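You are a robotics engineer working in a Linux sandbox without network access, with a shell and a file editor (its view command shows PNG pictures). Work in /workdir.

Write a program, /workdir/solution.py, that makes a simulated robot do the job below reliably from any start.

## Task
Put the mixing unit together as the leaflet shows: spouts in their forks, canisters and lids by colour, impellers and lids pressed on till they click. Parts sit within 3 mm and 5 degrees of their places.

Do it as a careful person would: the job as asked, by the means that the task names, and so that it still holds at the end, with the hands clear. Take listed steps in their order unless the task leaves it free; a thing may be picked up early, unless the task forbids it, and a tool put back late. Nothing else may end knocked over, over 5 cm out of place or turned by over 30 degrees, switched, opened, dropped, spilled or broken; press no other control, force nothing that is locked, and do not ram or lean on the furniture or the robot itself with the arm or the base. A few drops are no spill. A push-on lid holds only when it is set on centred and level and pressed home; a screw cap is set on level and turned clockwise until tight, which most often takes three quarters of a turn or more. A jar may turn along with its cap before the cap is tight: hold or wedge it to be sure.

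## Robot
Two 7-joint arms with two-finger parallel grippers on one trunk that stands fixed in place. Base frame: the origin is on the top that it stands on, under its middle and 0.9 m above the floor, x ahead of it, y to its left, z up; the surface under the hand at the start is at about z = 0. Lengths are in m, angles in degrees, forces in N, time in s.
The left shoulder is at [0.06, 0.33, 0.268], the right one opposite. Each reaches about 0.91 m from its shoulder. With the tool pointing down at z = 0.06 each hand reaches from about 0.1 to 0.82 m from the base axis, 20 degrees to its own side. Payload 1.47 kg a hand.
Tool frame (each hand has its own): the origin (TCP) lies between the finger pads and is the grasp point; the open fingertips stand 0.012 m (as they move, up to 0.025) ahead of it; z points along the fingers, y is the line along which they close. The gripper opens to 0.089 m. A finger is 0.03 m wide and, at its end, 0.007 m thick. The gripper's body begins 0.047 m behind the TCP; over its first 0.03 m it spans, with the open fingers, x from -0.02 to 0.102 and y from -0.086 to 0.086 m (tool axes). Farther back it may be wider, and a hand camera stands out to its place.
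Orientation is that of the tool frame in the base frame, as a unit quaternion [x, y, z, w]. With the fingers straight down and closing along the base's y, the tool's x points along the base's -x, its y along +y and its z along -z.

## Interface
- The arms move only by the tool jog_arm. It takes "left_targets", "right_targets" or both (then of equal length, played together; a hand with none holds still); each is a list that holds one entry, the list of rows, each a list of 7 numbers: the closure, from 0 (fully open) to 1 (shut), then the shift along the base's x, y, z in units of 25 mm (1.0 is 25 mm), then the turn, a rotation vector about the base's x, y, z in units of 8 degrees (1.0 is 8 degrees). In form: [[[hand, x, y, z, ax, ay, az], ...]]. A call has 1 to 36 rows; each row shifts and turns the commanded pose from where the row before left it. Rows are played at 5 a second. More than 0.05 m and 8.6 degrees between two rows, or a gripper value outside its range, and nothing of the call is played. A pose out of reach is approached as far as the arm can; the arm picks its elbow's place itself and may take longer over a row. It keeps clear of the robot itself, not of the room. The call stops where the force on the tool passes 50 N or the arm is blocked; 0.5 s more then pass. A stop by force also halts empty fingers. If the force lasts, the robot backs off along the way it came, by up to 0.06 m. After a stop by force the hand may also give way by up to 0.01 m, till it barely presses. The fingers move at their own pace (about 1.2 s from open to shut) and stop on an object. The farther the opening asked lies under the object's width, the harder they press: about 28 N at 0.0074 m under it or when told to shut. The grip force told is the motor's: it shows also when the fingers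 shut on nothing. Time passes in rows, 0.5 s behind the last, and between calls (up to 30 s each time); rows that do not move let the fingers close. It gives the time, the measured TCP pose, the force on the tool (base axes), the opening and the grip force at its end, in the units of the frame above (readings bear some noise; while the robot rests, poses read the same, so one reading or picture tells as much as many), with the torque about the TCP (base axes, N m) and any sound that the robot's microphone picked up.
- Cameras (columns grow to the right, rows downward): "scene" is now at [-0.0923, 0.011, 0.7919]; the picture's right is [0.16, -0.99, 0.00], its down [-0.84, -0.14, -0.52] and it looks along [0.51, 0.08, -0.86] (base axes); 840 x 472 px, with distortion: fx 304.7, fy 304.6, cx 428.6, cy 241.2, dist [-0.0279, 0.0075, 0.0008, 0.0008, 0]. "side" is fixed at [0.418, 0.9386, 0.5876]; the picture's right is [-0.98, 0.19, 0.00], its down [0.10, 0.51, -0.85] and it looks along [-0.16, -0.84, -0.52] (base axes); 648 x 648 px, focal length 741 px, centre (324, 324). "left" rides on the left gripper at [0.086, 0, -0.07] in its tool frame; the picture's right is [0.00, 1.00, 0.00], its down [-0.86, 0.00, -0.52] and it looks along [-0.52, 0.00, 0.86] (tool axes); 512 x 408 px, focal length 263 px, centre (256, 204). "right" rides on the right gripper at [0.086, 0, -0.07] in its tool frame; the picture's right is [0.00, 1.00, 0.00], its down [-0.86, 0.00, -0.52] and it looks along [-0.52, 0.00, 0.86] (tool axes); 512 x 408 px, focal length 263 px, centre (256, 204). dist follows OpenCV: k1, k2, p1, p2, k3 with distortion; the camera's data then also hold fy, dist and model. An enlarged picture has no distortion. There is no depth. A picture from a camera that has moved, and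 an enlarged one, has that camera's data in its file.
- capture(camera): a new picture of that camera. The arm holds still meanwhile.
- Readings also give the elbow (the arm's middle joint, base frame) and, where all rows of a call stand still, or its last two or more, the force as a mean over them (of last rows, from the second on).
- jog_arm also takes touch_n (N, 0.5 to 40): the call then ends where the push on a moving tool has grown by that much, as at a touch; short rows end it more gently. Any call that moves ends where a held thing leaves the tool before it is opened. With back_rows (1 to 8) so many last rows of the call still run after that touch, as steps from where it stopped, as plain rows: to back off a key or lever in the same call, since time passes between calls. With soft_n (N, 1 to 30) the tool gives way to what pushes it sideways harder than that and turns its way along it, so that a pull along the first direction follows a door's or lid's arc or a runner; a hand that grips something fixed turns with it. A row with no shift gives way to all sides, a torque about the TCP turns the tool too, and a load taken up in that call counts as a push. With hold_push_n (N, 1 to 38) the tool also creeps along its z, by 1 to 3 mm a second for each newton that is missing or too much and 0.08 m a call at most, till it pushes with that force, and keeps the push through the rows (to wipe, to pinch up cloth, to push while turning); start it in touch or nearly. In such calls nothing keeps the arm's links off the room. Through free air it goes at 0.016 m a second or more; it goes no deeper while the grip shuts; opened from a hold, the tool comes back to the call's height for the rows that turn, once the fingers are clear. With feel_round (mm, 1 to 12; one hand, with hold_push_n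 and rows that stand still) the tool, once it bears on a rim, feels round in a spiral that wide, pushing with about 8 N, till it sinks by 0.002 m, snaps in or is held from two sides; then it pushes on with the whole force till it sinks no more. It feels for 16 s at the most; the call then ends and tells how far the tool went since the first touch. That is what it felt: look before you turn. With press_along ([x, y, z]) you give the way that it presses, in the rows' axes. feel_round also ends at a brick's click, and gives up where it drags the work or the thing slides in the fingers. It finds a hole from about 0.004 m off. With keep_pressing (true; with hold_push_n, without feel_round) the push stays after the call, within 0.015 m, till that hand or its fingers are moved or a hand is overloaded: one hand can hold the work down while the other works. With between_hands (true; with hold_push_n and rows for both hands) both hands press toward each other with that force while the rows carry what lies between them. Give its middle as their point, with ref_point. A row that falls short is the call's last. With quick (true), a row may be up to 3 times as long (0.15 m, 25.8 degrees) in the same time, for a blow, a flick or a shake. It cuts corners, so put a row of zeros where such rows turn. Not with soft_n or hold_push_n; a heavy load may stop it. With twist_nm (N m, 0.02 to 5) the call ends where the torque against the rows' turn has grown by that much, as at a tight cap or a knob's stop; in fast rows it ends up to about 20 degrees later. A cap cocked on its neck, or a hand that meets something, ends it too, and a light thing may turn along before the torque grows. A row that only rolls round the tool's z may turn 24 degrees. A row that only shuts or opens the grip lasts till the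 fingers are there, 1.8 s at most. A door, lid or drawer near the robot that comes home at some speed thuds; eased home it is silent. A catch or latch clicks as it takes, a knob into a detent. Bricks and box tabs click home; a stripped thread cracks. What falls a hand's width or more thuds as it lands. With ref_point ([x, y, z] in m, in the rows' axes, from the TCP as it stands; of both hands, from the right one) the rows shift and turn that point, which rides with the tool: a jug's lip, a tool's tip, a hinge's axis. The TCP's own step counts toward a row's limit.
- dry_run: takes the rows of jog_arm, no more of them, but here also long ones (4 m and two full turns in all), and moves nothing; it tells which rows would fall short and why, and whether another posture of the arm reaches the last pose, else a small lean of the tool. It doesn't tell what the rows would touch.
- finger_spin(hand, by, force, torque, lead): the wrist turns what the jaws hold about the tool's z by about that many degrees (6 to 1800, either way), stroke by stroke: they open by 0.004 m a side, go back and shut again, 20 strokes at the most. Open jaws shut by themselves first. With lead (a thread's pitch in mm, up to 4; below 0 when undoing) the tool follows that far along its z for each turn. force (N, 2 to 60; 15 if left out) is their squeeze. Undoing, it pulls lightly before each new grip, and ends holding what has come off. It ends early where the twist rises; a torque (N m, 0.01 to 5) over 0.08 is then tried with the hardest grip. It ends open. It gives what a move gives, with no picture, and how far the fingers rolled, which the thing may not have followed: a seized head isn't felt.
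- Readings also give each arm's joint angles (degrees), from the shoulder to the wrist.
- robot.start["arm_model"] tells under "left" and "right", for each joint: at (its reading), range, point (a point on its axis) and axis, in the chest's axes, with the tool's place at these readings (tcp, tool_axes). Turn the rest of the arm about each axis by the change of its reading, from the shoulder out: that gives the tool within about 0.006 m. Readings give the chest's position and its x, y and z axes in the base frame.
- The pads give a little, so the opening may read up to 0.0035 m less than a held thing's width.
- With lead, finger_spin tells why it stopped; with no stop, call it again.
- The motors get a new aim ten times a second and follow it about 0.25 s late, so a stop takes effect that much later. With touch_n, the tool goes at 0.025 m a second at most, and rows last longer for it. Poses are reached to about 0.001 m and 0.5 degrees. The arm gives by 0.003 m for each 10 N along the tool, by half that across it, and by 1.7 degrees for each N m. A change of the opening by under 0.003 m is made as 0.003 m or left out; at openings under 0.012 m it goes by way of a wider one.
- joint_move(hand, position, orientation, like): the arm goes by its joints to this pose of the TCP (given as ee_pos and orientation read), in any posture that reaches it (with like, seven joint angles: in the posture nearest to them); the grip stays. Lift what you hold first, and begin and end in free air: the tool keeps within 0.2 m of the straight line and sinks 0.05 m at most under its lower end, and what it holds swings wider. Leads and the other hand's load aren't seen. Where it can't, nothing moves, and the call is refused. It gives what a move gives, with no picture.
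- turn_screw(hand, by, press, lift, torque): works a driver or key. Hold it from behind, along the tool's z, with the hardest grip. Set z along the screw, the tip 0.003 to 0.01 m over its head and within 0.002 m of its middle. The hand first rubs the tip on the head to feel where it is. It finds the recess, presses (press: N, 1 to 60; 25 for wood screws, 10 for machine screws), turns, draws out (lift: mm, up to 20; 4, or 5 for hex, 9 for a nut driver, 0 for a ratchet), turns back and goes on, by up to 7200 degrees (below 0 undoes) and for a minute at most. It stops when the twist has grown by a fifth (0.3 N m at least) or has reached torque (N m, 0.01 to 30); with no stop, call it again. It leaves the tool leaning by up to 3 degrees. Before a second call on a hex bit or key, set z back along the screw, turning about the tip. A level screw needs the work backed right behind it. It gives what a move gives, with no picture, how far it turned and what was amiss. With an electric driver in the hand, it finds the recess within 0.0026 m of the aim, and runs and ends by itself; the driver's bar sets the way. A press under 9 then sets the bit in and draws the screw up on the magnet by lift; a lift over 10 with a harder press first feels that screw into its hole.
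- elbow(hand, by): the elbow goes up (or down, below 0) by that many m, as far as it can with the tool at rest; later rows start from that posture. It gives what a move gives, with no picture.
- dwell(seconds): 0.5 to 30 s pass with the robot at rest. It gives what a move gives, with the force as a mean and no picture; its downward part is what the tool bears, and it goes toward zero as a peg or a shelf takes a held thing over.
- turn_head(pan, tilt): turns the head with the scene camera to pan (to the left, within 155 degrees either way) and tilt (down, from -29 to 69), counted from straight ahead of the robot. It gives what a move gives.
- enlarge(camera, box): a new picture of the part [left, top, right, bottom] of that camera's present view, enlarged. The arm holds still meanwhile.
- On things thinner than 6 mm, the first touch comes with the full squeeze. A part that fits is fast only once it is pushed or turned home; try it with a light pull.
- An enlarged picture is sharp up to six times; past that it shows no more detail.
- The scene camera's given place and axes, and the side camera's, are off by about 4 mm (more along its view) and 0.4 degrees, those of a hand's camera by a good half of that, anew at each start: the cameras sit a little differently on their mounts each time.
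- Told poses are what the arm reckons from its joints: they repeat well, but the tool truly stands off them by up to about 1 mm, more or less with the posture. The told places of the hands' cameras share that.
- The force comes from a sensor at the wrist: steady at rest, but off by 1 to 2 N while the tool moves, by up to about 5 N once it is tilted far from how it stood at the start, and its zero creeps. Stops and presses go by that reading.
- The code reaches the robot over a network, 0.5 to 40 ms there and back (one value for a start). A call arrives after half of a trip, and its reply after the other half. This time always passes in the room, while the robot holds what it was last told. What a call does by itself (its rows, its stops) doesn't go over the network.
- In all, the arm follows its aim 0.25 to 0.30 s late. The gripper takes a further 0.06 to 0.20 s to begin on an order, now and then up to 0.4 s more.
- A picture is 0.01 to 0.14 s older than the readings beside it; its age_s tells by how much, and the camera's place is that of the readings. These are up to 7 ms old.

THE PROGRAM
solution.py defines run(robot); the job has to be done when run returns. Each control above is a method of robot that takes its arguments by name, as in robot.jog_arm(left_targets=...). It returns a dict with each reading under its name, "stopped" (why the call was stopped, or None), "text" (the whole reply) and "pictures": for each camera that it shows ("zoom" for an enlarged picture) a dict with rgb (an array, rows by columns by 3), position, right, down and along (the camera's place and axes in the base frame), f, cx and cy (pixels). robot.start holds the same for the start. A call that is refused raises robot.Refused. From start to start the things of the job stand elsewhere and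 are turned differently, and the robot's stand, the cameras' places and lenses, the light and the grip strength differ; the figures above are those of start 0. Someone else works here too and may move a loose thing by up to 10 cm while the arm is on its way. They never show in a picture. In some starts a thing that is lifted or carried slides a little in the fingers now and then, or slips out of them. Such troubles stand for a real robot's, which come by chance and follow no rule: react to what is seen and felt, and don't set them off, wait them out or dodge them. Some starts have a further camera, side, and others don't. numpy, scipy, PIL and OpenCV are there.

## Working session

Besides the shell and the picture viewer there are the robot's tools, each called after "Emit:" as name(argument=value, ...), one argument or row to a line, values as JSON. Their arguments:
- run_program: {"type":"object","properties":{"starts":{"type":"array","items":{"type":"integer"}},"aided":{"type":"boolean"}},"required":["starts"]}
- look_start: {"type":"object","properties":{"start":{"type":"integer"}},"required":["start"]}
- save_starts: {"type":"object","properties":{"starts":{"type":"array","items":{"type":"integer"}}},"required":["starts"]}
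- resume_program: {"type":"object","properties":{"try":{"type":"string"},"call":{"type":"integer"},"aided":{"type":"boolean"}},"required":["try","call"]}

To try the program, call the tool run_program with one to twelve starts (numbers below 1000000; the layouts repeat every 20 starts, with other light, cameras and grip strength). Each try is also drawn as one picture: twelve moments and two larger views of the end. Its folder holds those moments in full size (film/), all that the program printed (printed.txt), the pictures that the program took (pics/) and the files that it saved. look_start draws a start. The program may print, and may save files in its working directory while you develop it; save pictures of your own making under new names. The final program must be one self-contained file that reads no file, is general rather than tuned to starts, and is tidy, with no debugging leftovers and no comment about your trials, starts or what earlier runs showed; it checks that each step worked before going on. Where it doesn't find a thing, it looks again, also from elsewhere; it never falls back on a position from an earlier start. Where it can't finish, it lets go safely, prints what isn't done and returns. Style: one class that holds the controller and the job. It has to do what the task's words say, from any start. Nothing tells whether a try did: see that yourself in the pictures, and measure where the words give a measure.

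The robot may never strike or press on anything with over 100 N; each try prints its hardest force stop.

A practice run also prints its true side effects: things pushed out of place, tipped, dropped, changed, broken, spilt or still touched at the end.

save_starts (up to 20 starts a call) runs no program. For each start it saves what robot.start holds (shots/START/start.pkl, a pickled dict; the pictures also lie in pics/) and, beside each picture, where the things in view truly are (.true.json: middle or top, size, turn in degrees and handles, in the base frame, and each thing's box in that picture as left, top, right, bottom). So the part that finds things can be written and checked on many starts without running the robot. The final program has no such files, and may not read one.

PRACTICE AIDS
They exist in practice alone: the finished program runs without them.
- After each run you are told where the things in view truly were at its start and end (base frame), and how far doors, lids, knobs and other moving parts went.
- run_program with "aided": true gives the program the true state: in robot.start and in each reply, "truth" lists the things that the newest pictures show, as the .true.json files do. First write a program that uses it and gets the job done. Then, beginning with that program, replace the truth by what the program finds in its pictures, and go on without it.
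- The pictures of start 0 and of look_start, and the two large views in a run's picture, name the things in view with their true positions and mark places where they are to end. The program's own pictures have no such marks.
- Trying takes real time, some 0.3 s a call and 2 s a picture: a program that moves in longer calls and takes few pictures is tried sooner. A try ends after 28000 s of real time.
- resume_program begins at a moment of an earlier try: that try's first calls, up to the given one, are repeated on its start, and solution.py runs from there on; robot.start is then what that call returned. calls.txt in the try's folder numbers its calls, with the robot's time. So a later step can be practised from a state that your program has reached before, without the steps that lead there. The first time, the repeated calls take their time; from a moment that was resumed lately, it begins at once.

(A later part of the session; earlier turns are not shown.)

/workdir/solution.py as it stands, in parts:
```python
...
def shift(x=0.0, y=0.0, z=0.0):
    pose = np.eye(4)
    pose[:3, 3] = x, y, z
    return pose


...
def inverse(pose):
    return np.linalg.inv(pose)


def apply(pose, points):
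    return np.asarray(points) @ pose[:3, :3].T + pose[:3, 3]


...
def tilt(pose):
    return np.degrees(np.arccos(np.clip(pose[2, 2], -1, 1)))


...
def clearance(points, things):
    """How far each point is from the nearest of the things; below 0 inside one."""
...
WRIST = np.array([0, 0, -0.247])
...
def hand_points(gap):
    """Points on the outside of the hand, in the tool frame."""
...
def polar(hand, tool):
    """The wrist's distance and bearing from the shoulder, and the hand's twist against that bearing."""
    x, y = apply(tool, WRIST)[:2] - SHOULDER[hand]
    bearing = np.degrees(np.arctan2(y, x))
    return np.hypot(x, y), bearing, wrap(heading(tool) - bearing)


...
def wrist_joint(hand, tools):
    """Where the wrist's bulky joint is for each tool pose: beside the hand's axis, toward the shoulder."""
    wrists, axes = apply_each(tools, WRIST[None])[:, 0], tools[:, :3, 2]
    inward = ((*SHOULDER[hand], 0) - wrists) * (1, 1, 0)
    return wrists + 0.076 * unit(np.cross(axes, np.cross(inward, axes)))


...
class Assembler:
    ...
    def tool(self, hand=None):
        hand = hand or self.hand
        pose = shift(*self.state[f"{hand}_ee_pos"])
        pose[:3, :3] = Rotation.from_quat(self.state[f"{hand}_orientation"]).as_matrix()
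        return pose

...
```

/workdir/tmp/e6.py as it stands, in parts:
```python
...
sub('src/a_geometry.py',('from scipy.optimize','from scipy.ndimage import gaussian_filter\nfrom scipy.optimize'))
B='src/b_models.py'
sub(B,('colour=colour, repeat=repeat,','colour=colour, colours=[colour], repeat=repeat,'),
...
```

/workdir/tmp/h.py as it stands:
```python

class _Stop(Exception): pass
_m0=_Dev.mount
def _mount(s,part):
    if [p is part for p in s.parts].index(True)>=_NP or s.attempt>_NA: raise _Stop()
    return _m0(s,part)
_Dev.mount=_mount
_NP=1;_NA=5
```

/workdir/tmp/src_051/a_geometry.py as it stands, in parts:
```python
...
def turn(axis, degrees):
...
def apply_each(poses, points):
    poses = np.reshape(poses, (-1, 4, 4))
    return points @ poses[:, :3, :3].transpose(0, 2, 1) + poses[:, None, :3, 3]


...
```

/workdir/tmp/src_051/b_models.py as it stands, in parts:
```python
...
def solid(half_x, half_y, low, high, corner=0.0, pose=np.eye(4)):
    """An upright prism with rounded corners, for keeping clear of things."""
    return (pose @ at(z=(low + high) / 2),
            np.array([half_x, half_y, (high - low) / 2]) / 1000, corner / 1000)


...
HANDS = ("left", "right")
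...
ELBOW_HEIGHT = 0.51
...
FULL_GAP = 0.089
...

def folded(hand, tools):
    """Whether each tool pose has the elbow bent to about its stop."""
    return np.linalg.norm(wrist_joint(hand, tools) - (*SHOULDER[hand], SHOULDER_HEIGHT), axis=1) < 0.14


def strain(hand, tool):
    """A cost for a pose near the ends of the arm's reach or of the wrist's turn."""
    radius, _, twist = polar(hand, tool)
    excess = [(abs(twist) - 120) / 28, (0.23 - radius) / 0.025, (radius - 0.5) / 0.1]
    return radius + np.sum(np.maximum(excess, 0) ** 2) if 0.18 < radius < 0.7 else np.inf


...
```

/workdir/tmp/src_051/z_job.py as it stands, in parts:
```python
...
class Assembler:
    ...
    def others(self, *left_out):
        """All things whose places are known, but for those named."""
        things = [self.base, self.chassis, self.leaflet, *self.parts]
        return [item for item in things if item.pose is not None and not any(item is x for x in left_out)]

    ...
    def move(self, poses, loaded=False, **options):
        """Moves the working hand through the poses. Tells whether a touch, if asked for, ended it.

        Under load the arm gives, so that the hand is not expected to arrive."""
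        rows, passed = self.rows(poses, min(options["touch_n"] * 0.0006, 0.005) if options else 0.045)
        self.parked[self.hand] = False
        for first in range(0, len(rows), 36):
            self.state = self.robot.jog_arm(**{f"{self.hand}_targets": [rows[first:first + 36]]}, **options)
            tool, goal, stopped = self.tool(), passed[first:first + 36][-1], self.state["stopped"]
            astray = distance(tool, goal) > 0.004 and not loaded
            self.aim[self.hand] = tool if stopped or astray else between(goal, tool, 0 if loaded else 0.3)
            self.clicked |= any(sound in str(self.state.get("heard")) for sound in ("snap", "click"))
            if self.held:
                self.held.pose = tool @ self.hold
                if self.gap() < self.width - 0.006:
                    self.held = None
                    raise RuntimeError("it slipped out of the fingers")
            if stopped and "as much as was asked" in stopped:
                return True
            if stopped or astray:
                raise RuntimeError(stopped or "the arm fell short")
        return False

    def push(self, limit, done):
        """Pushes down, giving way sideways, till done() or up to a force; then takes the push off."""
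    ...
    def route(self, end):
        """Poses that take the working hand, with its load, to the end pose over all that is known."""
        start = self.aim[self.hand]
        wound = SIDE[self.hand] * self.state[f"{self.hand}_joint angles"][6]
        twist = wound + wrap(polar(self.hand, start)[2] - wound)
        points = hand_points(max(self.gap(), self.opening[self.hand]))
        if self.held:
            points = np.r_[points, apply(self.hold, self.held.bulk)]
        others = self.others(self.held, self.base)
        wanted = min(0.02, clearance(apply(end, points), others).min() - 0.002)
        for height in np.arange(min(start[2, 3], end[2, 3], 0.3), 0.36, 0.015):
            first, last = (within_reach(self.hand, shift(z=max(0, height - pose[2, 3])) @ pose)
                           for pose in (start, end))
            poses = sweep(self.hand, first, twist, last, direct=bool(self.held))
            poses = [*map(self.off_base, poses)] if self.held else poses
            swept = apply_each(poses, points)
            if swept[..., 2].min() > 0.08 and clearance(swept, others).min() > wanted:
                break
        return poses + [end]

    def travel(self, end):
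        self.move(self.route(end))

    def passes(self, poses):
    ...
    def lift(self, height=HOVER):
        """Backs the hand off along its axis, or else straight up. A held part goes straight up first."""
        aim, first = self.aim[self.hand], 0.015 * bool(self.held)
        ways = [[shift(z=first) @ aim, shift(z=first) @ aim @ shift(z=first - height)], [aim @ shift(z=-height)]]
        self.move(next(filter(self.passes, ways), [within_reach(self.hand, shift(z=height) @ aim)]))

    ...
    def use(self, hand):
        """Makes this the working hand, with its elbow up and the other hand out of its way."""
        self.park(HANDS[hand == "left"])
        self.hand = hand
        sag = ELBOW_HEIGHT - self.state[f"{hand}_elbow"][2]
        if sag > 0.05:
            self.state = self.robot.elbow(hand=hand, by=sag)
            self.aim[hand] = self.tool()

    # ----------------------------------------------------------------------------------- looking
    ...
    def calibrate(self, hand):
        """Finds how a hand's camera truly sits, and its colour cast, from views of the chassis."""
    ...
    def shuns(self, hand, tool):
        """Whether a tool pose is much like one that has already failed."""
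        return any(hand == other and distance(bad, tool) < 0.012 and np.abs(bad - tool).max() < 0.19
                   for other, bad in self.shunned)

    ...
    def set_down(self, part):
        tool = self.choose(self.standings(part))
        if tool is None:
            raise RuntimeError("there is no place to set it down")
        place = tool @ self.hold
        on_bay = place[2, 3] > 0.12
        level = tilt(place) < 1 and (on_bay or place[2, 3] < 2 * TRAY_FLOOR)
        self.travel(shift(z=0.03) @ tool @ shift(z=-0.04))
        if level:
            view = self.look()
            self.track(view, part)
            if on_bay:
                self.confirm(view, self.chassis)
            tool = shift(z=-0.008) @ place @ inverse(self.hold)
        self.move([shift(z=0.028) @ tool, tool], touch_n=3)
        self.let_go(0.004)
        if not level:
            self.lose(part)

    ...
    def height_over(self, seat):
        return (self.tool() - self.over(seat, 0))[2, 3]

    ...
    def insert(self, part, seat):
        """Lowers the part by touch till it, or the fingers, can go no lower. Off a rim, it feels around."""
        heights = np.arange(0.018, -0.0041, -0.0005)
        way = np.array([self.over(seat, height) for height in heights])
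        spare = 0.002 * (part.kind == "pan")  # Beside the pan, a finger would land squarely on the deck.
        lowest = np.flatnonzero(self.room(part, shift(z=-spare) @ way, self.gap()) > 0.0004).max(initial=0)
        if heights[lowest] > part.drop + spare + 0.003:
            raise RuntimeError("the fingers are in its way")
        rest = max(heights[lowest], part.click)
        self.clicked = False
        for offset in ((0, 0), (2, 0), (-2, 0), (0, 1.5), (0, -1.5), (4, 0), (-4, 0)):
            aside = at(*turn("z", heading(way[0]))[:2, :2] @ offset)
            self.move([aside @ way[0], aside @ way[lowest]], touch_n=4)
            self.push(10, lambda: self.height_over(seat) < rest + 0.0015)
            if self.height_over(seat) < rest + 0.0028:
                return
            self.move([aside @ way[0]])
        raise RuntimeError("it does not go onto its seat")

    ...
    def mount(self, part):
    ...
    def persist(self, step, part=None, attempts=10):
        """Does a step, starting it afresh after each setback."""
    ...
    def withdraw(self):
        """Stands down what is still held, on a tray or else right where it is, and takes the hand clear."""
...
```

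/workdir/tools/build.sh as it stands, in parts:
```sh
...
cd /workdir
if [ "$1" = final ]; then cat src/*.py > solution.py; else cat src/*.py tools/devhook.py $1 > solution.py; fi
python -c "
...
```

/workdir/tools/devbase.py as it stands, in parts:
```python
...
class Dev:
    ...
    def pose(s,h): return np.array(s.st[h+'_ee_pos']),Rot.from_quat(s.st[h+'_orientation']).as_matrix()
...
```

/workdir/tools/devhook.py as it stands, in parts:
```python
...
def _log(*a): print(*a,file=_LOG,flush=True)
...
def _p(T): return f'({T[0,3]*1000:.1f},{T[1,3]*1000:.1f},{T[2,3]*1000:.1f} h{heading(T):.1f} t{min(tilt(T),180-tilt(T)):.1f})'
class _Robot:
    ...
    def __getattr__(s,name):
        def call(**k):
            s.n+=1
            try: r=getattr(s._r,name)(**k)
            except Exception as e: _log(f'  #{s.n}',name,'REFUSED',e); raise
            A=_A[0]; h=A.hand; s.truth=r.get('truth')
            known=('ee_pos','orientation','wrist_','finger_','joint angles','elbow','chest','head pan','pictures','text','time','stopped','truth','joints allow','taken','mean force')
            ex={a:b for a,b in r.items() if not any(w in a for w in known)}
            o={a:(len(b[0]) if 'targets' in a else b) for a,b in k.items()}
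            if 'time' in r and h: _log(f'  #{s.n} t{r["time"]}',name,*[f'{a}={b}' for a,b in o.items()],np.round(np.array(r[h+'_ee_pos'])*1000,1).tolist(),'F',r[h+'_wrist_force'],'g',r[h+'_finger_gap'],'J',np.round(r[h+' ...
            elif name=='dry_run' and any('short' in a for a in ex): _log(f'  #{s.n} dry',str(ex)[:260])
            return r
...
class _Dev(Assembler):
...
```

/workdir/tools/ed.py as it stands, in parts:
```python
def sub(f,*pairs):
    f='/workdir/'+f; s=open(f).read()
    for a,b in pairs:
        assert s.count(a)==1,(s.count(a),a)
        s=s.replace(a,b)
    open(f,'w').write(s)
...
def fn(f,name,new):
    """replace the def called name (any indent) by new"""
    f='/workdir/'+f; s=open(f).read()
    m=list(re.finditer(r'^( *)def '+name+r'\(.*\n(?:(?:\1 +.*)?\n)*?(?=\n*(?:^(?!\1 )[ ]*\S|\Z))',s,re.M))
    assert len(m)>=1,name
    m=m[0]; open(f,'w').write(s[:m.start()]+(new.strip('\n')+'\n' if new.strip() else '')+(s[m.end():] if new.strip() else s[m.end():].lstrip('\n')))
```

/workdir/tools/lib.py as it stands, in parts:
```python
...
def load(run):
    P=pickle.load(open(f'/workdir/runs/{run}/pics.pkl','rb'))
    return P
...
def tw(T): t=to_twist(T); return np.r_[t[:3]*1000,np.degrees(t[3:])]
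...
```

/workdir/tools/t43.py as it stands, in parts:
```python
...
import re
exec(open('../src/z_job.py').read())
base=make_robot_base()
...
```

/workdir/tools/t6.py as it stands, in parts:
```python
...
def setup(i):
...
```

Emit:
resume_program(
  try="051_start152",
  call=333,
)

```text
start 152: the program ran to its end; ended at 613 s after 1 calls; force stops 0; side effects: mx chassis is still touched; mx tea is still touched; picture: runs/054_start152/film.png
truly, at the start (base frame, m): mixer chassis middle [0.27, 0.11, 0.063], turned -90.0 degrees; mixer drip pan middle [0.195, 0.36, 0.014], turned -90.0 degrees; blue whipper chamber middle [0.198, -0.063, 0.025], turned -176.0 degrees; white mixer funnel middle [0.293, -0.075, 0.023], turned -90.0 degrees; black steam cover middle [0.38, -0.075, 0.012], turned -90.0 degrees; green tea canister middle [0.331, 0.38, 0.039], turned -90.0 degrees; blue whipper chamber middle [0.204, -0.165, 0.025], turned -90.0 degrees; white mixer funnel middle [0.293, -0.162, 0.023], turned -90.0 degrees; black steam cover middle [0.38, -0.162, 0.012], turned -90.0 degrees; brown coffee canister middle [0.331, 0.293, 0.039], turned -90.0 degrees; red impeller middle [0.216, -0.272, 0.015], turned -19.0 degrees; green canister lid middle [0.346, -0.246, 0.012], turned 117.0 degrees; red impeller middle [0.265, -0.247, 0.015], turned -90.0 degrees; brown canister lid middle [0.339, 0.484, 0.012], turned -96.0 degrees; mixing unit leaflet middle [0.555, -0.18, 0.133], turned -90.0 degrees; yellow draining tray middle [0.28, -0.16, 0.006], turned -90.0 degrees
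truly, at the end (base frame, m): mixer chassis middle [0.27, 0.11, 0.063], turned -90.0 degrees; mixer drip pan middle [0.183, 0.11, 0.018], turned 90.0 degrees; blue whipper chamber middle [0.231, 0.061, 0.061], turned -90.0 degrees; white mixer funnel middle [0.252, 0.062, 0.093], turned 70.0 degrees; black steam cover middle [0.253, 0.063, 0.114], turned 70.0 degrees; green tea canister middle [0.251, -0.17, 0.072], turned -60.0 degrees; blue whipper chamber middle [0.231, 0.16, 0.061], turned -90.0 degrees; white mixer funnel middle [0.252, 0.16, 0.093], turned 76.0 degrees; black steam cover middle [0.252, 0.161, 0.114], turned 50.0 degrees; brown coffee canister middle [0.321, 0.298, 0.039], turned -91.0 degrees; red impeller middle [0.252, 0.06, 0.059], turned 142.0 degrees; green canister lid middle [0.346, -0.246, 0.012], turned 117.0 degrees; red impeller middle [0.252, 0.16, 0.059], turned 90.0 degrees; brown canister lid middle [0.339, 0.484, 0.012], turned -96.0 degrees; yellow draining tray middle [0.28, -0.16, 0.006], turned -90.0 degrees; mixing unit leaflet middle [0.555, -0.18, 0.133], turned -90.0 degrees
stopped stopped in row 32 (left hand): the arm was blocked (forearm on something outside); the commanded pose is now the measured one
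time 613.4
left_ee_pos [0.2273, -0.1442, 0.0873]
left_orientation [0.856, 0.07, 0.05, 0.51]
left_wrist_force [0.3, -0.2, -1.9]
left_wrist_torque [0.07, 0.15, -0.09]
left_finger_gap 0.07
left_finger_force 27.5
left_joint angles [175.2, -90.2, -101.1, 150.8, 18.8, -67.1, -7.5]
left_elbow [0.356, 0.3031, 0.257]
left joints allow a turn about the tool's z of [170.0, -210.0]
the left forearm leant on something, up to 69 N 
head pan, tilt [0.1, 56.0]
hardest press of base, trunk or arm so far 69 N
stops so far 1
stopped in row 32 (left hand) the arm was blocked (forearm on something outside); the commanded pose is now the measured one
```

```bash
cd /workdir && cp tmp/solution_051.py solution.py; export OMP_NUM_THREADS=1; cat > tools/t47.py <<'E'
from t6 import *
def T(p,q): t=shift(*p); t[:3,:3]=Rotation.from_quat(q).as_matrix(); return t
A=setup(17); tool=T([0.2317,0.1081,0.0556],[-0.701,0.705,-0.075,-0.073])
P=hand_points(0.048); c=clearance(apply(tool,P),[A.chassis]); k=np.argsort(c)[:4]
print((c[k]*1000).round(1)); print(P[k]*1000); print(apply(inverse(A.chassis.pose)@tool,P[k])*1000)
# forearm in 152
st=pickle.load(open('/workdir/shots/12/start.pkl','rb')); M=st['arm_model']['left']
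def fk(M,q):
    X=shift(z=0.268); pts=[]
    for p,a,d in zip(M['point'],M['axis'],np.array(q)-M['at']):
        pts.append(apply(X,p)); R=np.eye(4); R[:3,:3]=Rotation.from_rotvec(np.radians(d)*np.array(a)).as_matrix(); X=X@shift(*p)@R@shift(*-np.array(p))
    return np.array(pts+[apply(X,M['tcp'])])
if __name__=='__main__':
    J=fk(M,[175.2,-90.2,-101.1,150.8,18.8,-67.1,-7.5]); print(J*1000)
    A=setup(12); tool=T([0.2273,-0.1442,0.0873],[0.856,0.07,0.05,0.51])
    print('lean',180-tilt(tool),'wrist',apply(tool,WRIST)*1000,'joint',wrist_joint('left',tool[None])*1000,polar('left',tool))
    for p in A.parts[:9]: p.pose=p.below.pose@p.seat
    O=[A.chassis]+A.parts[:9]
    print((clearance(np.linspace(J[3],J[4],11),O)*1000).round(), clearance(wrist_joint('left',tool[None]),O),clearance(apply(tool,WRIST),O))
E
cd tools; python t47.py
```

```text
[0.1 0.1 0.9 1.9]
[[  0.   -35.    15.96]
 [  0.   -38.    15.96]
 [ -8.   -38.    13.46]
 [ -3.   -38.    13.46]]
[[53.27  5.41 40.11]
 [50.27  5.43 40.12]
 [50.22 -2.92 40.9 ]
 [50.25  1.97 41.94]]
[[  60.    330.    268.  ]
 [  60.    330.    268.  ]
 [ 351.96  354.56  267.01]
 [ 356.26  303.22  256.88]
 [ 115.14   51.83  212.61]
 [ 115.14   51.83  212.61]
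 [ 203.92  -14.55  158.84]
 [ 227.48 -144.3    87.77]]
lean 61.645603549922285 wrist [188.53  69.68 204.61] joint [[144.36  93.08 147.35]] (np.float64(0.2903203329613385), np.float64(-63.722545988879226), np.float64(73.55786505856156))
[164. 147. 131. 120. 116. 113. 109. 113. 122. 128. 142.] [0.09] 0.09019152592877792
```

```bash
cd /workdir && python - <<'E'
import sys; sys.path.insert(0,'tools')
from ed import *
sub('src/z_job.py',
("""            self.move([aside @ way[0], aside @ way[lowest]], touch_n=4)
            self.push(10, lambda: self.height_over(seat) < rest + 0.0015)
""","""            if self.move([aside @ way[0], aside @ way[lowest]], touch_n=4):
                self.push(10, lambda: self.height_over(seat) < rest + 0.0015)
"""),
("spare = 0.002 * (part","spare = 0.003 * (part"),
("""            if swept[..., 2].min() > 0.08 and clearance(swept, others).min() > wanted:
""","""            high = swept[..., 2].min() > 0.08 and apply_each(poses, WRIST[None])[..., 2].min() > 0.3
            if high and clearance(swept, others).min() > wanted:
"""),
("""        self.hand = hand
        sag = ELBOW_HEIGHT - self.state[f"{hand}_elbow"][2]
        if sag > 0.05:
            self.state = self.robot.elbow(hand=hand, by=sag)
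            self.aim[hand] = self.tool()
""","""        self.hand = hand
        self.raise_elbow()
"""),
("""    def travel(self, end):
        self.move(self.route(end))
""","""    def raise_elbow(self):
        sag = ELBOW_HEIGHT - self.state[f"{self.hand}_elbow"][2]
        if sag > 0.05:
            self.state = self.robot.elbow(hand=self.hand, by=sag)
            self.aim[self.hand] = self.tool()

    def travel(self, end):
        \"\"\"Goes along the route. A hand that leans far brings the forearm low, so it comes down with the elbow up.\"\"\"
        way = self.route(end)
        if tilt(end) < 135:
            self.move(way[:-1])
            self.raise_elbow()
            way = [end]
        self.move(way)
"""),
("""            raise RuntimeError("there is no place to set it down")
""","""            raise RuntimeError("there is no place to set it down")
        self.shunned.append((self.hand, tool))
"""))
sub('tools/devhook.py',("np.round(r[h+'_joint angles']).astype(int).tolist(),","np.round(r[h+'_joint angles']).astype(int).tolist(),'E',round(r[h+'_elbow'][2]*1000),"))
E
cat > tmp/scratch152.py <<'E'

def _resume(s):
    s.chassis.pose=shift(.27,.11)@turn('z',180)
    for p in s.parts[:9]: p.pose=p.below.pose@p.seat; p.mounted=True
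    c=s.parts[9]; c.upset=True; c.place=np.array([.3,.25,.05])
    s.persist(s.overview)
    for h in HANDS:
        s.persist(lambda:s.calibrate(h)); s.gains[h]/=s.gains[h].mean()
    s.persist(s.stocktake)
    try: s.persist(lambda:s.mount(c),c,4)
    except RuntimeError: print('gave up')
    s.withdraw()
_Dev.run=_resume
_st0=_Dev.standings
def _standings(s,part):
    pickle.dump({k:v for k,v in vars(s).items() if k not in('robot',)}|{'state':{k:v for k,v in s.state.items() if k!='pictures'}},open(f'state{s.robot.n}.pkl','wb'))
    t=time.process_time(); o=_st0(s,part); b=sorted(o,key=lambda x:x[0])
    _log('    standings',round(time.process_time()-t,1),'s',sum(x[0]<np.inf for x in o),[(round(x[0],1),_p(x[2])) for x in b[:6]]); return o
_Dev.standings=_standings
E
tools/build.sh tmp/scratch152.py
```

```text
built
```

Emit:
resume_program(
  try="051_start152",
  call=319,
)

```text
start 152: the program ran to its end; ended at 1136 s after 242 calls; force stops 0; side effects: none; picture: runs/055_start152/film.png
truly, at the start (base frame, m): mixer chassis middle [0.27, 0.11, 0.063], turned -90.0 degrees; mixer drip pan middle [0.195, 0.36, 0.014], turned -90.0 degrees; blue whipper chamber middle [0.198, -0.063, 0.025], turned -176.0 degrees; white mixer funnel middle [0.293, -0.075, 0.023], turned -90.0 degrees; black steam cover middle [0.38, -0.075, 0.012], turned -90.0 degrees; green tea canister middle [0.331, 0.38, 0.039], turned -90.0 degrees; blue whipper chamber middle [0.204, -0.165, 0.025], turned -90.0 degrees; white mixer funnel middle [0.293, -0.162, 0.023], turned -90.0 degrees; black steam cover middle [0.38, -0.162, 0.012], turned -90.0 degrees; brown coffee canister middle [0.331, 0.293, 0.039], turned -90.0 degrees; red impeller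 middle [0.216, -0.272, 0.015], turned -19.0 degrees; green canister lid middle [0.346, -0.246, 0.012], turned 117.0 degrees; red impeller middle [0.265, -0.247, 0.015], turned -90.0 degrees; brown canister lid middle [0.339, 0.484, 0.012], turned -96.0 degrees; mixing unit leaflet middle [0.555, -0.18, 0.133], turned -90.0 degrees; yellow draining tray middle [0.28, -0.16, 0.006], turned -90.0 degrees
truly, at the end (base frame, m): mixer chassis middle [0.27, 0.11, 0.063], turned -90.0 degrees; mixer drip pan middle [0.183, 0.11, 0.018], turned 90.0 degrees; blue whipper chamber middle [0.232, 0.06, 0.061], turned -88.0 degrees; white mixer funnel middle [0.253, 0.06, 0.093], turned 72.0 degrees; black steam cover middle [0.254, 0.059, 0.114], turned 72.0 degrees; green tea canister middle [0.31, 0.16, 0.151], turned -89.0 degrees; blue whipper chamber middle [0.231, 0.16, 0.061], turned -90.0 degrees; white mixer funnel middle [0.252, 0.16, 0.093], turned 76.0 degrees; black steam cover middle [0.252, 0.161, 0.114], turned 50.0 degrees; brown coffee canister middle [0.321, 0.298, 0.039], turned -91.0 degrees; red impeller middle [0.252, 0.06, 0.059], turned 142.0 degrees; green canister lid middle [0.364, -0.263, 0.016], turned 124.0 degrees; red impeller middle [0.252, 0.16, 0.059], turned 90.0 degrees; brown canister lid middle [0.339, 0.484, 0.012], turned -96.0 degrees; chai jug middle [0.25, 0.691, 0.05], turned 90.0 degrees; sugar cube middle [0.243, 0.836, 0.01], turned 90.0 degrees
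tea canister: it slipped out of the fingers
```

```bash
cd /workdir; ls runs/055_start152; n=$(grep -n "MOUNT" runs/055_start152/log.txt | head -1 | cut -d: -f1); tail -n +$n runs/055_start152/log.txt | grep -v " pic \| reg \|dry " | sed 's/jog_arm //; s/_targets//; s/ F \[[^]]*\]//' | cut -c1-250 | awk '/ take /{p=1} / recover /{p=0; print} /examine/{p=0} p' | head -120
```

```text
calls.txt
film
film.png
log.txt
pics
pics.pkl
printed.txt
solution.py
state189.pkl
state87.pkl
 take tea canister left
 approach tea canister left
 note_clutter tea canister left
  #67 t716.3 left=29 [224.5, 183.9, 226.1] g 0.0888 J [79, -62, -28, 157, -25, 83, -54] E 445  
  #70 t720.1 left=16 [280.2, 235.6, 226.4] g 0.0888 J [47, -52, -19, 156, -15, 75, 15] E 487  
  #73 t724.0 left=16 [279.3, 313.6, 226.5] g 0.0888 J [13, -55, -7, 158, -5, 76, 87] E 480  
    clutter 72
  #75 t733.6 left=15 [249.4, 658.9, 300.3] g 0.0888 J [26, -54, -57, 120, -43, 95, -40] E 461  
  #76 t734.8 right=1 [249.5, -658.9, 299.4] g 0.082 J [26, -54, -57, 121, -43, 94, -41] E 463  
  #78 t743.4 right=36 [381.8, 153.9, 303.2] g 0.082 J [60, 30, -3, 63, -4, 94, 60] E 497  
  #79 t746.3 right=11 [189.4, 281.6, 137.7] g 0.082 J [78, 46, 2, 64, -3, 81, 85] E 436  
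  #81 t749.4 right=6 touch_n=6 [189.4, 279.9, 118.7] g 0.082 J [78, 46, 2, 67, -3, 78, 86] E 435  
    pick right (189.2,270.0,69.5 h-5.4 t10.5) polar [  0.66  78.55 -83.98]
  #82 t753.4 right=17 touch_n=5 [189.2, 270.9, 69.2] g 0.082 J [77, 46, 2, 74, -3, 70, 86] E 431  
  #84 t756.5 right=1 [189.1, 270.9, 69.7] g 0.07 J [77, 46, 2, 74, -3, 70, 86] E 432  
  #87 t759.1 right=3 [190.0, 280.6, 138.9] g 0.07 J [77, 45, 2, 64, -3, 81, 85] E 437  
    lean 90
 set_down tea canister right
    standings 38.1 s 69 [(np.float64(33.6), '(302.2,-166.2,63.7 h-149.9 t61.4)'), (np.float64(34.5), '(322.0,-226.6,63.7 h-179.9 t61.4)'), (np.float64(34.6), '(322.0,-206.6,63.7 h-179.9 t61.4)'), (np.float64(34.7), '(322.2,-206.2,63.7 h-149.9 t61.4)'
  #88 t790.0 elbow hand=right by=0.0731 [190.1, 280.6, 138.7] g 0.07 J [77, 45, 2, 64, -3, 81, 85] E 437  {'right hand out of reach, approached as far as the arm can': 'row 1'}
  #90 t797.2 right=28 [319.6, -195.9, 233.3] g 0.07 J [35, -13, -43, 140, 39, 91, 132] E 562  
  #91 t799.2 right=3 [320.2, -196.2, 113.1] g 0.07 J [35, 10, -42, 142, 49, 86, 109] E 549  
  #92 t806.9 right=36 touch_n=3 [301.5, -166.4, 70.8] g 0.07 J [39, 17, -40, 145, 58, 82, 104] E 537  
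  #93 t808.1 right=3 touch_n=3 [301.7, -166.4, 66.0] g 0.07 J [39, 18, -40, 145, 58, 82, 103] E 535  
 let_go  right
  #94 t809.0 right=1 [301.7, -166.4, 65.9] g 0.0776 J [38, 18, -40, 145, 58, 82, 103] E 535  
  #96 t811.0 right=3 [321.0, -200.2, 86.3] g 0.0776 J [35, 17, -42, 141, 52, 86, 104] E 536  
 hunt tea canister right
  #98 t818.8 right=36 [278.6, -115.3, 244.4] g 0.0883 J [92, -49, -34, 148, -35, 74, -19] E 493  
  #99 t820.8 right=7 [187.5, -106.5, 272.3] g 0.0883 J [109, -56, -32, 145, -27, 87, -51] E 468  
  #102 t824.6 right=16 [315.7, -102.1, 272.1] g 0.0883 J [84, -33, -35, 134, -18, 75, 17] E 538  
  #105 t828.4 right=16 [296.9, -230.3, 272.6] g 0.0883 J [48, -48, -18, 146, -14, 81, 97] E 502  
    tumble tea canister seed [265.0, -183.0, 58.0] ev 167 0.73 (267.3,-184.5,3.1 h28.0 t0.6) T1 9.3s
 take tea canister right
 approach tea canister right
 note_clutter tea canister right
  #116 t871.2 right=1 [291.8, -237.6, 207.8] g 0.0636 J [50, -50, -24, 157, -20, 72, 106] E 492  
  #118 t874.8 right=15 [267.7, -185.5, 136.1] g 0.0636 J [76, -50, -43, 164, -36, 62, 36] E 487  
  #120 t877.6 right=6 touch_n=6 [267.2, -184.7, 116.0] g 0.0636 J [76, -46, -45, 166, -38, 57, 36] E 497  
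    pick right (266.7,-184.9,65.7 h27.8 t0.0) polar [ 0.25 35.07 -7.27]
  #121 t881.6 right=17 touch_n=5 [266.8, -184.2, 66.5] g 0.0636 J [78, -36, -53, 169, -43, 43, 37] E 525  
  #123 t884.4 right=1 [266.9, -184.2, 66.7] g 0.0519 J [78, -36, -53, 169, -43, 43, 37] E 525  
  #126 t886.8 right=3 [266.4, -184.4, 136.7] g 0.0272 J [76, -50, -42, 164, -36, 62, 36] E 487 stopped in row 3 (right hand): the held thing left the tool 
 !! it slipped out of the fingers
 recover tea canister right
 take tea canister right
 approach tea canister right
 note_clutter tea canister right
  #179 t997.5 right=1 [337.6, -286.8, 207.1] g 0.082 J [9, -38, 0, 153, 0, 64, 71] E 533  
  #181 t1001.2 right=15 [291.5, -214.6, 130.6] g 0.082 J [34, -35, 4, 166, -17, 52, 18] E 538  
  #183 t1004.0 right=6 touch_n=6 [294.4, -219.7, 111.6] g 0.082 J [32, -32, 4, 167, -19, 47, 19] E 544  
    pick right (301.3,-231.4,62.8 h30.0 t15.6) polar [ 0.26 36.9  -6.87]
  #184 t1008.0 right=17 touch_n=5 [300.7, -232.2, 63.6] g 0.082 J [27, -22, 4, 170, -26, 34, 22] E 559  
  #186 t1010.8 right=1 [300.8, -232.0, 64.0] g 0.07 J [27, -22, 4, 170, -26, 34, 22] E 559  
  #189 t1013.1 right=3 [292.3, -219.6, 132.0] g 0.07 J [34, -36, 3, 166, -18, 53, 18] E 537  
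    lean 90
 set_down tea canister right
    standings 13.2 s 75 [(np.float64(34.0), '(255.2,-172.0,61.0 h2.5 t61.7)'), (np.float64(34.5), '(262.0,-128.2,61.0 h-57.5 t61.7)'), (np.float64(34.9), '(329.8,-156.0,61.0 h-147.5 t61.7)'), (np.float64(35.0), '(215.2,-192.0,61.0 h2.5 t61.7)'), (np.
  #191 t1029.0 right=10 [253.3, -136.5, 185.9] g 0.07 J [35, 13, 34, 122, -27, 107, 77] E 544  
  #192 t1030.1 right=2 [253.7, -137.2, 109.9] g 0.07 J [36, 23, 31, 124, -30, 98, 83] E 521  
  #193 t1037.8 right=36 touch_n=3 [256.2, -171.5, 67.1] g 0.07 J [35, 25, 29, 131, -33, 91, 86] E 515  
  #194 t1039.0 right=3 touch_n=3 [256.1, -171.8, 62.0] g 0.07 J [35, 26, 29, 131, -33, 90, 86] E 513  
 let_go  right
  #195 t1040.0 right=1 [256.1, -171.8, 62.0] g 0.0784 J [35, 26, 29, 131, -33, 90, 86] E 513  
  #197 t1041.7 right=2 [254.2, -133.4, 83.7] g 0.0784 J [38, 27, 30, 123, -31, 96, 86] E 508  
 hunt tea canister right
  #199 t1047.3 right=24 [191.0, -154.2, 272.3] g 0.0888 J [69, -55, -10, 151, -8, 84, -87] E 478  
  #202 t1051.1 right=16 [316.7, -130.0, 272.2] g 0.0888 J [40, -30, -2, 137, -1, 73, -12] E 549  
  #205 t1054.9 right=16 [318.7, -260.5, 272.6] g 0.0888 J [11, -43, 3, 145, 2, 77, 62] E 519  
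    tumble tea canister seed [264.0, -176.0, 54.0] ev 157 0.70 (261.9,-165.5,2.6 h3.5 t0.3) T0 9.0s
 take tea canister right
 approach tea canister right
 note_clutter tea canister right
  #216 t1097.0 right=1 [304.2, -206.3, 208.1] g 0.064 J [23, -40, 3, 154, 2, 65, 68] E 527  
  #218 t1099.4 right=9 [261.8, -165.5, 136.5] g 0.064 J [39, -37, 0, 165, 0, 52, 36] E 534  
  #220 t1101.3 right=6 touch_n=6 [262.2, -165.0, 116.7] g 0.064 J [39, -34, 0, 167, 0, 47, 36] E 541  
    pick right (262.0,-164.9,66.0 h3.4 t0.0) polar [  0.26  39.26 -35.91]
  #221 t1105.3 right=17 touch_n=5 [262.2, -164.6, 65.4] g 0.064 J [39, -23, 0, 170, 0, 32, 36] E 558  
  #223 t1108.0 right=1 [262.0, -164.8, 65.3] g 0.0519 J [39, -23, 0, 170, 0, 32, 36] E 558  
  #226 t1110.2 right=3 [262.4, -164.9, 135.8] g 0.0519 J [40, -36, 0, 165, 0, 52, 36] E 536  
    lean 0
 bring tea canister right
  #228 t1116.3 right=27 [334.2, 160.8, 227.1] g 0.0519 J [64, 18, -4, 94, 1, 68, -120] E 530  
  #230 t1119.9 right=7 touch_n=6 [333.8, 160.5, 203.4] g 0.0519 J [63, 19, -3, 96, 2, 66, -121] E 527  
 insert tea canister right
  #232 t1124.3 right=11 touch_n=4 [334.0, 161.0, 184.4] g 0.0519 J [63, 20, -3, 98, 2, 63, -121] E 524 stopped in row 11 (right hand): TOUCH 
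  #233 t1125.1 right=1 [334.1, 161.0, 184.6] g 0.0519 J [63, 20, -3, 98, 2, 63, -121] E 524  
    height 0.42
 let_go  right
  #234 t1126.0 right=1 [334.0, 160.9, 184.6] g 0.0596 J [63, 20, -3, 98, 2, 62, -122] E 525  
  #236 t1127.1 right=2 [334.5, 160.9, 229.3] g 0.0596 J [62, 18, -2, 93, 2, 69, -121] E 530  
  #238 t1135.2 right=36 [249.8, -658.5, 298.8] g 0.0883 J [-4, -30, -45, 124, -20, 79, -61] E 541  
  #239 t1135.9 right=1 [249.8, -658.7, 298.8] g 0.0883 J [-4, -30, -45, 124, -21, 79, -61] E 541  
END mounted 10 sim 1135.9 real 709 cpu 211
```

```bash
cd /workdir && export OMP_NUM_THREADS=1 && python - <<'E'
import sys; sys.path.insert(0,'tools')
from ed import *
fn('src/z_job.py','options','''
    def risk(self, hand, part, tools):
        """For each tool pose, a cost for being low over the bench's unknown things or for a low forearm."""
        rear = apply_each(tools, hand_points(0)[hand_points(0)[:, 2] < -0.06])
        low = np.max((0.08 - rear[..., 2]).clip(0) * (clearance(rear, self.trays) > 0), axis=1)
        wrists = apply_each(tools, WRIST[None])[:, 0]
        near = (0.15 - clearance(wrists, self.others(part, self.base))).clip(0)
        bent_back = (wrists - wrist_joint(hand, tools))[:, 2].clip(0)
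        return low / 0.01 + leans_far(tools) * (near + bent_back) / 0.003

    def options(self, hand, part, tools, width, play, costs):
        """Each tool pose, with that much play beside a width, as (cost, hand, pose, width, opening).

        To the given costs come those for being cramped, strained or risky."""
        opening = min(width + 2 * play, FULL_GAP)
        joint = wrist_joint(hand, tools)
        room = np.minimum(joint[:, 2] - 0.075, clearance(joint, self.others(part, self.base)) - 0.05)
        for back in (0, 0.03, 0.06):
            free = room > -0.001
            room[free] = np.minimum(room[free], self.room(part, tools[free] @ shift(z=-back), opening))
        cramp = np.where(room < play / 3 - 0.001, np.inf, (np.clip(0.012 - room, 0, 1) / 0.006) ** 2)
        return [(cost + strain(hand, tool) + 40 * self.shuns(hand, tool), hand, tool, width, opening)
                for cost, tool in zip(cramp + self.risk(hand, part, tools) + costs, tools)]
''')
sub('src/z_job.py',("        if tilt(end) < 135:\n","        if leans_far(end):\n"))
sub('src/b_models.py',('''def folded(hand, tools):''','''def leans_far(tools):
    return tools[..., 2, 2] > -0.7


def folded(hand, tools):'''))
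E
cat > tools/t48.py <<'E'
from t6 import *
S=pickle.load(open('/workdir/runs/055_start152/state87.pkl','rb'))
P=load('055_start152'); pose=[m for m in P if m['step']=='approach tea canister' or m['step']=='note_clutter tea canister'][0]['things']['tea canister']
T={p.name:p.pose.tolist() for p in [S['chassis'],S['leaflet'],*S['parts']] if p.pose is not None}; T['tea canister']=pose.tolist()
src=open('/workdir/tmp/scratch152.py').read(); tail=src[src.index('_Dev.run='):]
open('/workdir/tmp/h.py','w').write(f'''
def _resume(s):
    T={T}
    s.correction={{h:np.array(c) for h,c in { {h:c.tolist() for h,c in S['correction'].items()} }.items()}}; s.gains={{h:np.array(c) for h,c in { {h:c.tolist() for h,c in S['gains'].items()} }.items()}}
    for i in [s.chassis,s.leaflet,*s.parts]: i.pose=np.array(T[i.name]) if i.name in T else None
    for p in s.parts[:9]: p.mounted=True
    s.trays=[SimpleNamespace(pose=shift(0.28,y),area=1,solids=[solid(150,135,-500,500)]) for y in (-0.16,0.38)]
    c=s.parts[9]; c.upset=True; s.hand='left'; s.parked['right']=True; s.opening['left']=0; s.width=0.07
    s.held,s.hold=c,inverse(s.tool())@c.pose
    s.lift()
    try: s.persist(lambda:s.mount(c),c,2)
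    except RuntimeError: print('gave up')
    s.withdraw()
'''+tail)
print(tw(pose),list(T))
E
cd tools && python t48.py && cd .. && tools/build.sh tmp/h.py
```

```text
[ 230.49  293.35   29.65   -6.26 -112.57  135.32] ['chassis', 'leaflet', 'pan', 'tea impeller', 'coffee impeller', 'tea chamber', 'coffee chamber', 'tea funnel', 'coffee funnel', 'tea cover', 'coffee cover', 'tea canister', 'coffee canister', 'coffee lid']
built
```

Emit:
resume_program(
  try="051_start152",
  call=327,
)

```text
start 152: the program ran to its end; ended at 707 s after 62 calls; force stops 0; side effects: none; picture: runs/056_start152/film.png
truly, at the start (base frame, m): mixer chassis middle [0.27, 0.11, 0.063], turned -90.0 degrees; mixer drip pan middle [0.195, 0.36, 0.014], turned -90.0 degrees; blue whipper chamber middle [0.198, -0.063, 0.025], turned -176.0 degrees; white mixer funnel middle [0.293, -0.075, 0.023], turned -90.0 degrees; black steam cover middle [0.38, -0.075, 0.012], turned -90.0 degrees; green tea canister middle [0.331, 0.38, 0.039], turned -90.0 degrees; blue whipper chamber middle [0.204, -0.165, 0.025], turned -90.0 degrees; white mixer funnel middle [0.293, -0.162, 0.023], turned -90.0 degrees; black steam cover middle [0.38, -0.162, 0.012], turned -90.0 degrees; brown coffee canister middle [0.331, 0.293, 0.039], turned -90.0 degrees; red impeller middle [0.216, -0.272, 0.015], turned -19.0 degrees; green canister lid middle [0.346, -0.246, 0.012], turned 117.0 degrees; red impeller middle [0.265, -0.247, 0.015], turned -90.0 degrees; brown canister lid middle [0.339, 0.484, 0.012], turned -96.0 degrees; mixing unit leaflet middle [0.555, -0.18, 0.133], turned -90.0 degrees; yellow draining tray middle [0.28, -0.16, 0.006], turned -90.0 degrees
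truly, at the end (base frame, m): mixer chassis middle [0.27, 0.11, 0.063], turned -90.0 degrees; mixer drip pan middle [0.183, 0.11, 0.018], turned 90.0 degrees; blue whipper chamber middle [0.231, 0.061, 0.061], turned -90.0 degrees; white mixer funnel middle [0.252, 0.062, 0.093], turned 70.0 degrees; black steam cover middle [0.253, 0.063, 0.114], turned 70.0 degrees; green tea canister middle [0.31, 0.16, 0.151], turned -90.0 degrees; blue whipper chamber middle [0.231, 0.16, 0.061], turned -90.0 degrees; white mixer funnel middle [0.252, 0.16, 0.093], turned 76.0 degrees; black steam cover middle [0.252, 0.161, 0.114], turned 50.0 degrees; brown coffee canister middle [0.321, 0.298, 0.039], turned -91.0 degrees; green canister lid middle [0.346, -0.246, 0.012], turned 117.0 degrees; red impeller middle [0.252, 0.16, 0.059], turned 90.0 degrees; brown canister lid middle [0.339, 0.484, 0.012], turned -96.0 degrees; chai jug middle [0.25, 0.691, 0.05], turned 90.0 degrees; sugar cube middle [0.243, 0.836, 0.01], turned 90.0 degrees; teaspoon middle [0.36, 0.811, 0.002], turned 105.0 degrees
```

```bash
cd /workdir; grep -v " pic \| reg " runs/056_start152/log.txt | sed 's/jog_arm //; s/_targets//; s/ F \[[^]]*\]//' | cut -c1-250 | head -24
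```

```text
  #2 t570.7 left=3 [214.5, 275.9, 138.8] g 0.07 J [35, -48, -30, 166, -9, 76, 14] E 497  
MOUNT TEA CANISTER left
 set_down tea canister left
    standings 14.4 s 68 [(np.float64(37.4), '(227.1,-161.4,65.0 h100.4 t60.9)'), (np.float64(37.9), '(267.1,-161.4,65.0 h100.4 t60.9)'), (np.float64(38.1), '(259.4,-154.6,65.0 h160.4 t60.9)'), (np.float64(38.8), '(279.4,-134.6,65.0 h160.4 t60.9)'), (
  #3 dry {'left hand would fall short': 'row 17, 18, 19, 20 (row 17: the arm would meet the other arm; short by 0.051 m and 10.0 degrees; no clear posture reaches the last pose from here; it does with the tool turned by [3.0, -15.0, 0.0] degrees abou
  #4 dry {'left hand would fall short': 'row 17, 18, 19, 20 (row 17: the arm would meet the other arm; short by 0.029 m and 6.0 degrees; no clear posture reaches the last pose from here; it does with the tool turned by [-3.0, -11.0, -9.0] degrees abo
  #5 dry {'left hand would fall short': 'row 14, 15, 16 (row 14: the arm is stretched; short by 0.034 m and 7.0 degrees; no clear posture reaches the last pose from here; it does with the tool turned by [-28.0, 10.0, 0.0] degrees about the base axes)
  #6 dry {'left hand would fall short': 'row 14, 15, 16 (row 14: the arm is stretched; short by 0.033 m and 7.0 degrees; another posture of the arm reaches the last pose)'}
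  #8 t589.1 left=12 [287.1, 448.4, 204.6] g 0.07 J [95, -36, -105, 115, -21, 120, -70] E 498  
  #9 t590.2 left=3 [287.6, 447.2, 114.0] g 0.07 J [102, -45, -114, 118, -28, 110, -67] E 459  
  #10 t598.0 left=36 touch_n=3 [253.5, 440.5, 71.1] g 0.07 J [99, -47, -117, 126, -32, 103, -66] E 452  
  #11 t599.2 left=3 touch_n=3 [253.1, 440.7, 66.2] g 0.07 J [100, -47, -118, 126, -32, 102, -65] E 449  
 let_go  left
  #12 t600.1 left=1 [253.0, 440.6, 66.0] g 0.0776 J [100, -47, -118, 126, -32, 102, -65] E 449  
  #14 t601.3 left=3 [291.7, 447.5, 88.6] g 0.0776 J [104, -49, -117, 117, -30, 108, -66] E 443  
 hunt tea canister left
  #15 t602.8 elbow hand=left by=0.06709999999999999 [291.9, 447.9, 88.0] g 0.0776 J [143, -27, -161, 119, -13, 97, -89] E 506  
  #17 t605.8 left=12 [278.5, 309.6, 271.7] g 0.0888 J [143, 63, -154, 150, 23, 90, -104] E 444  
  #20 t609.6 left=16 [318.7, 423.4, 272.2] g 0.0888 J [102, 58, -141, 142, 32, 89, -36] E 460  
  #23 t613.4 left=16 [214.3, 486.3, 271.7] g 0.0888 J [70, 74, -145, 147, 34, 101, 29] E 390  
    tumble tea canister seed [263.0, 400.0, 58.0] ev 135 0.65 (267.5,402.6,3.8 h111.5 t0.2) T0 15.9s
 examine tea canister left
  #26 t637.6 left=29 [279.0, 344.3, 207.0] g 0.0888 J [144, 60, -154, 160, 23, 78, -108] E 453  
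  #29 t641.5 left=16 [322.9, 420.8, 207.1] g 0.0888 J [107, 55, -136, 151, 35, 78, -34] E 468  
```

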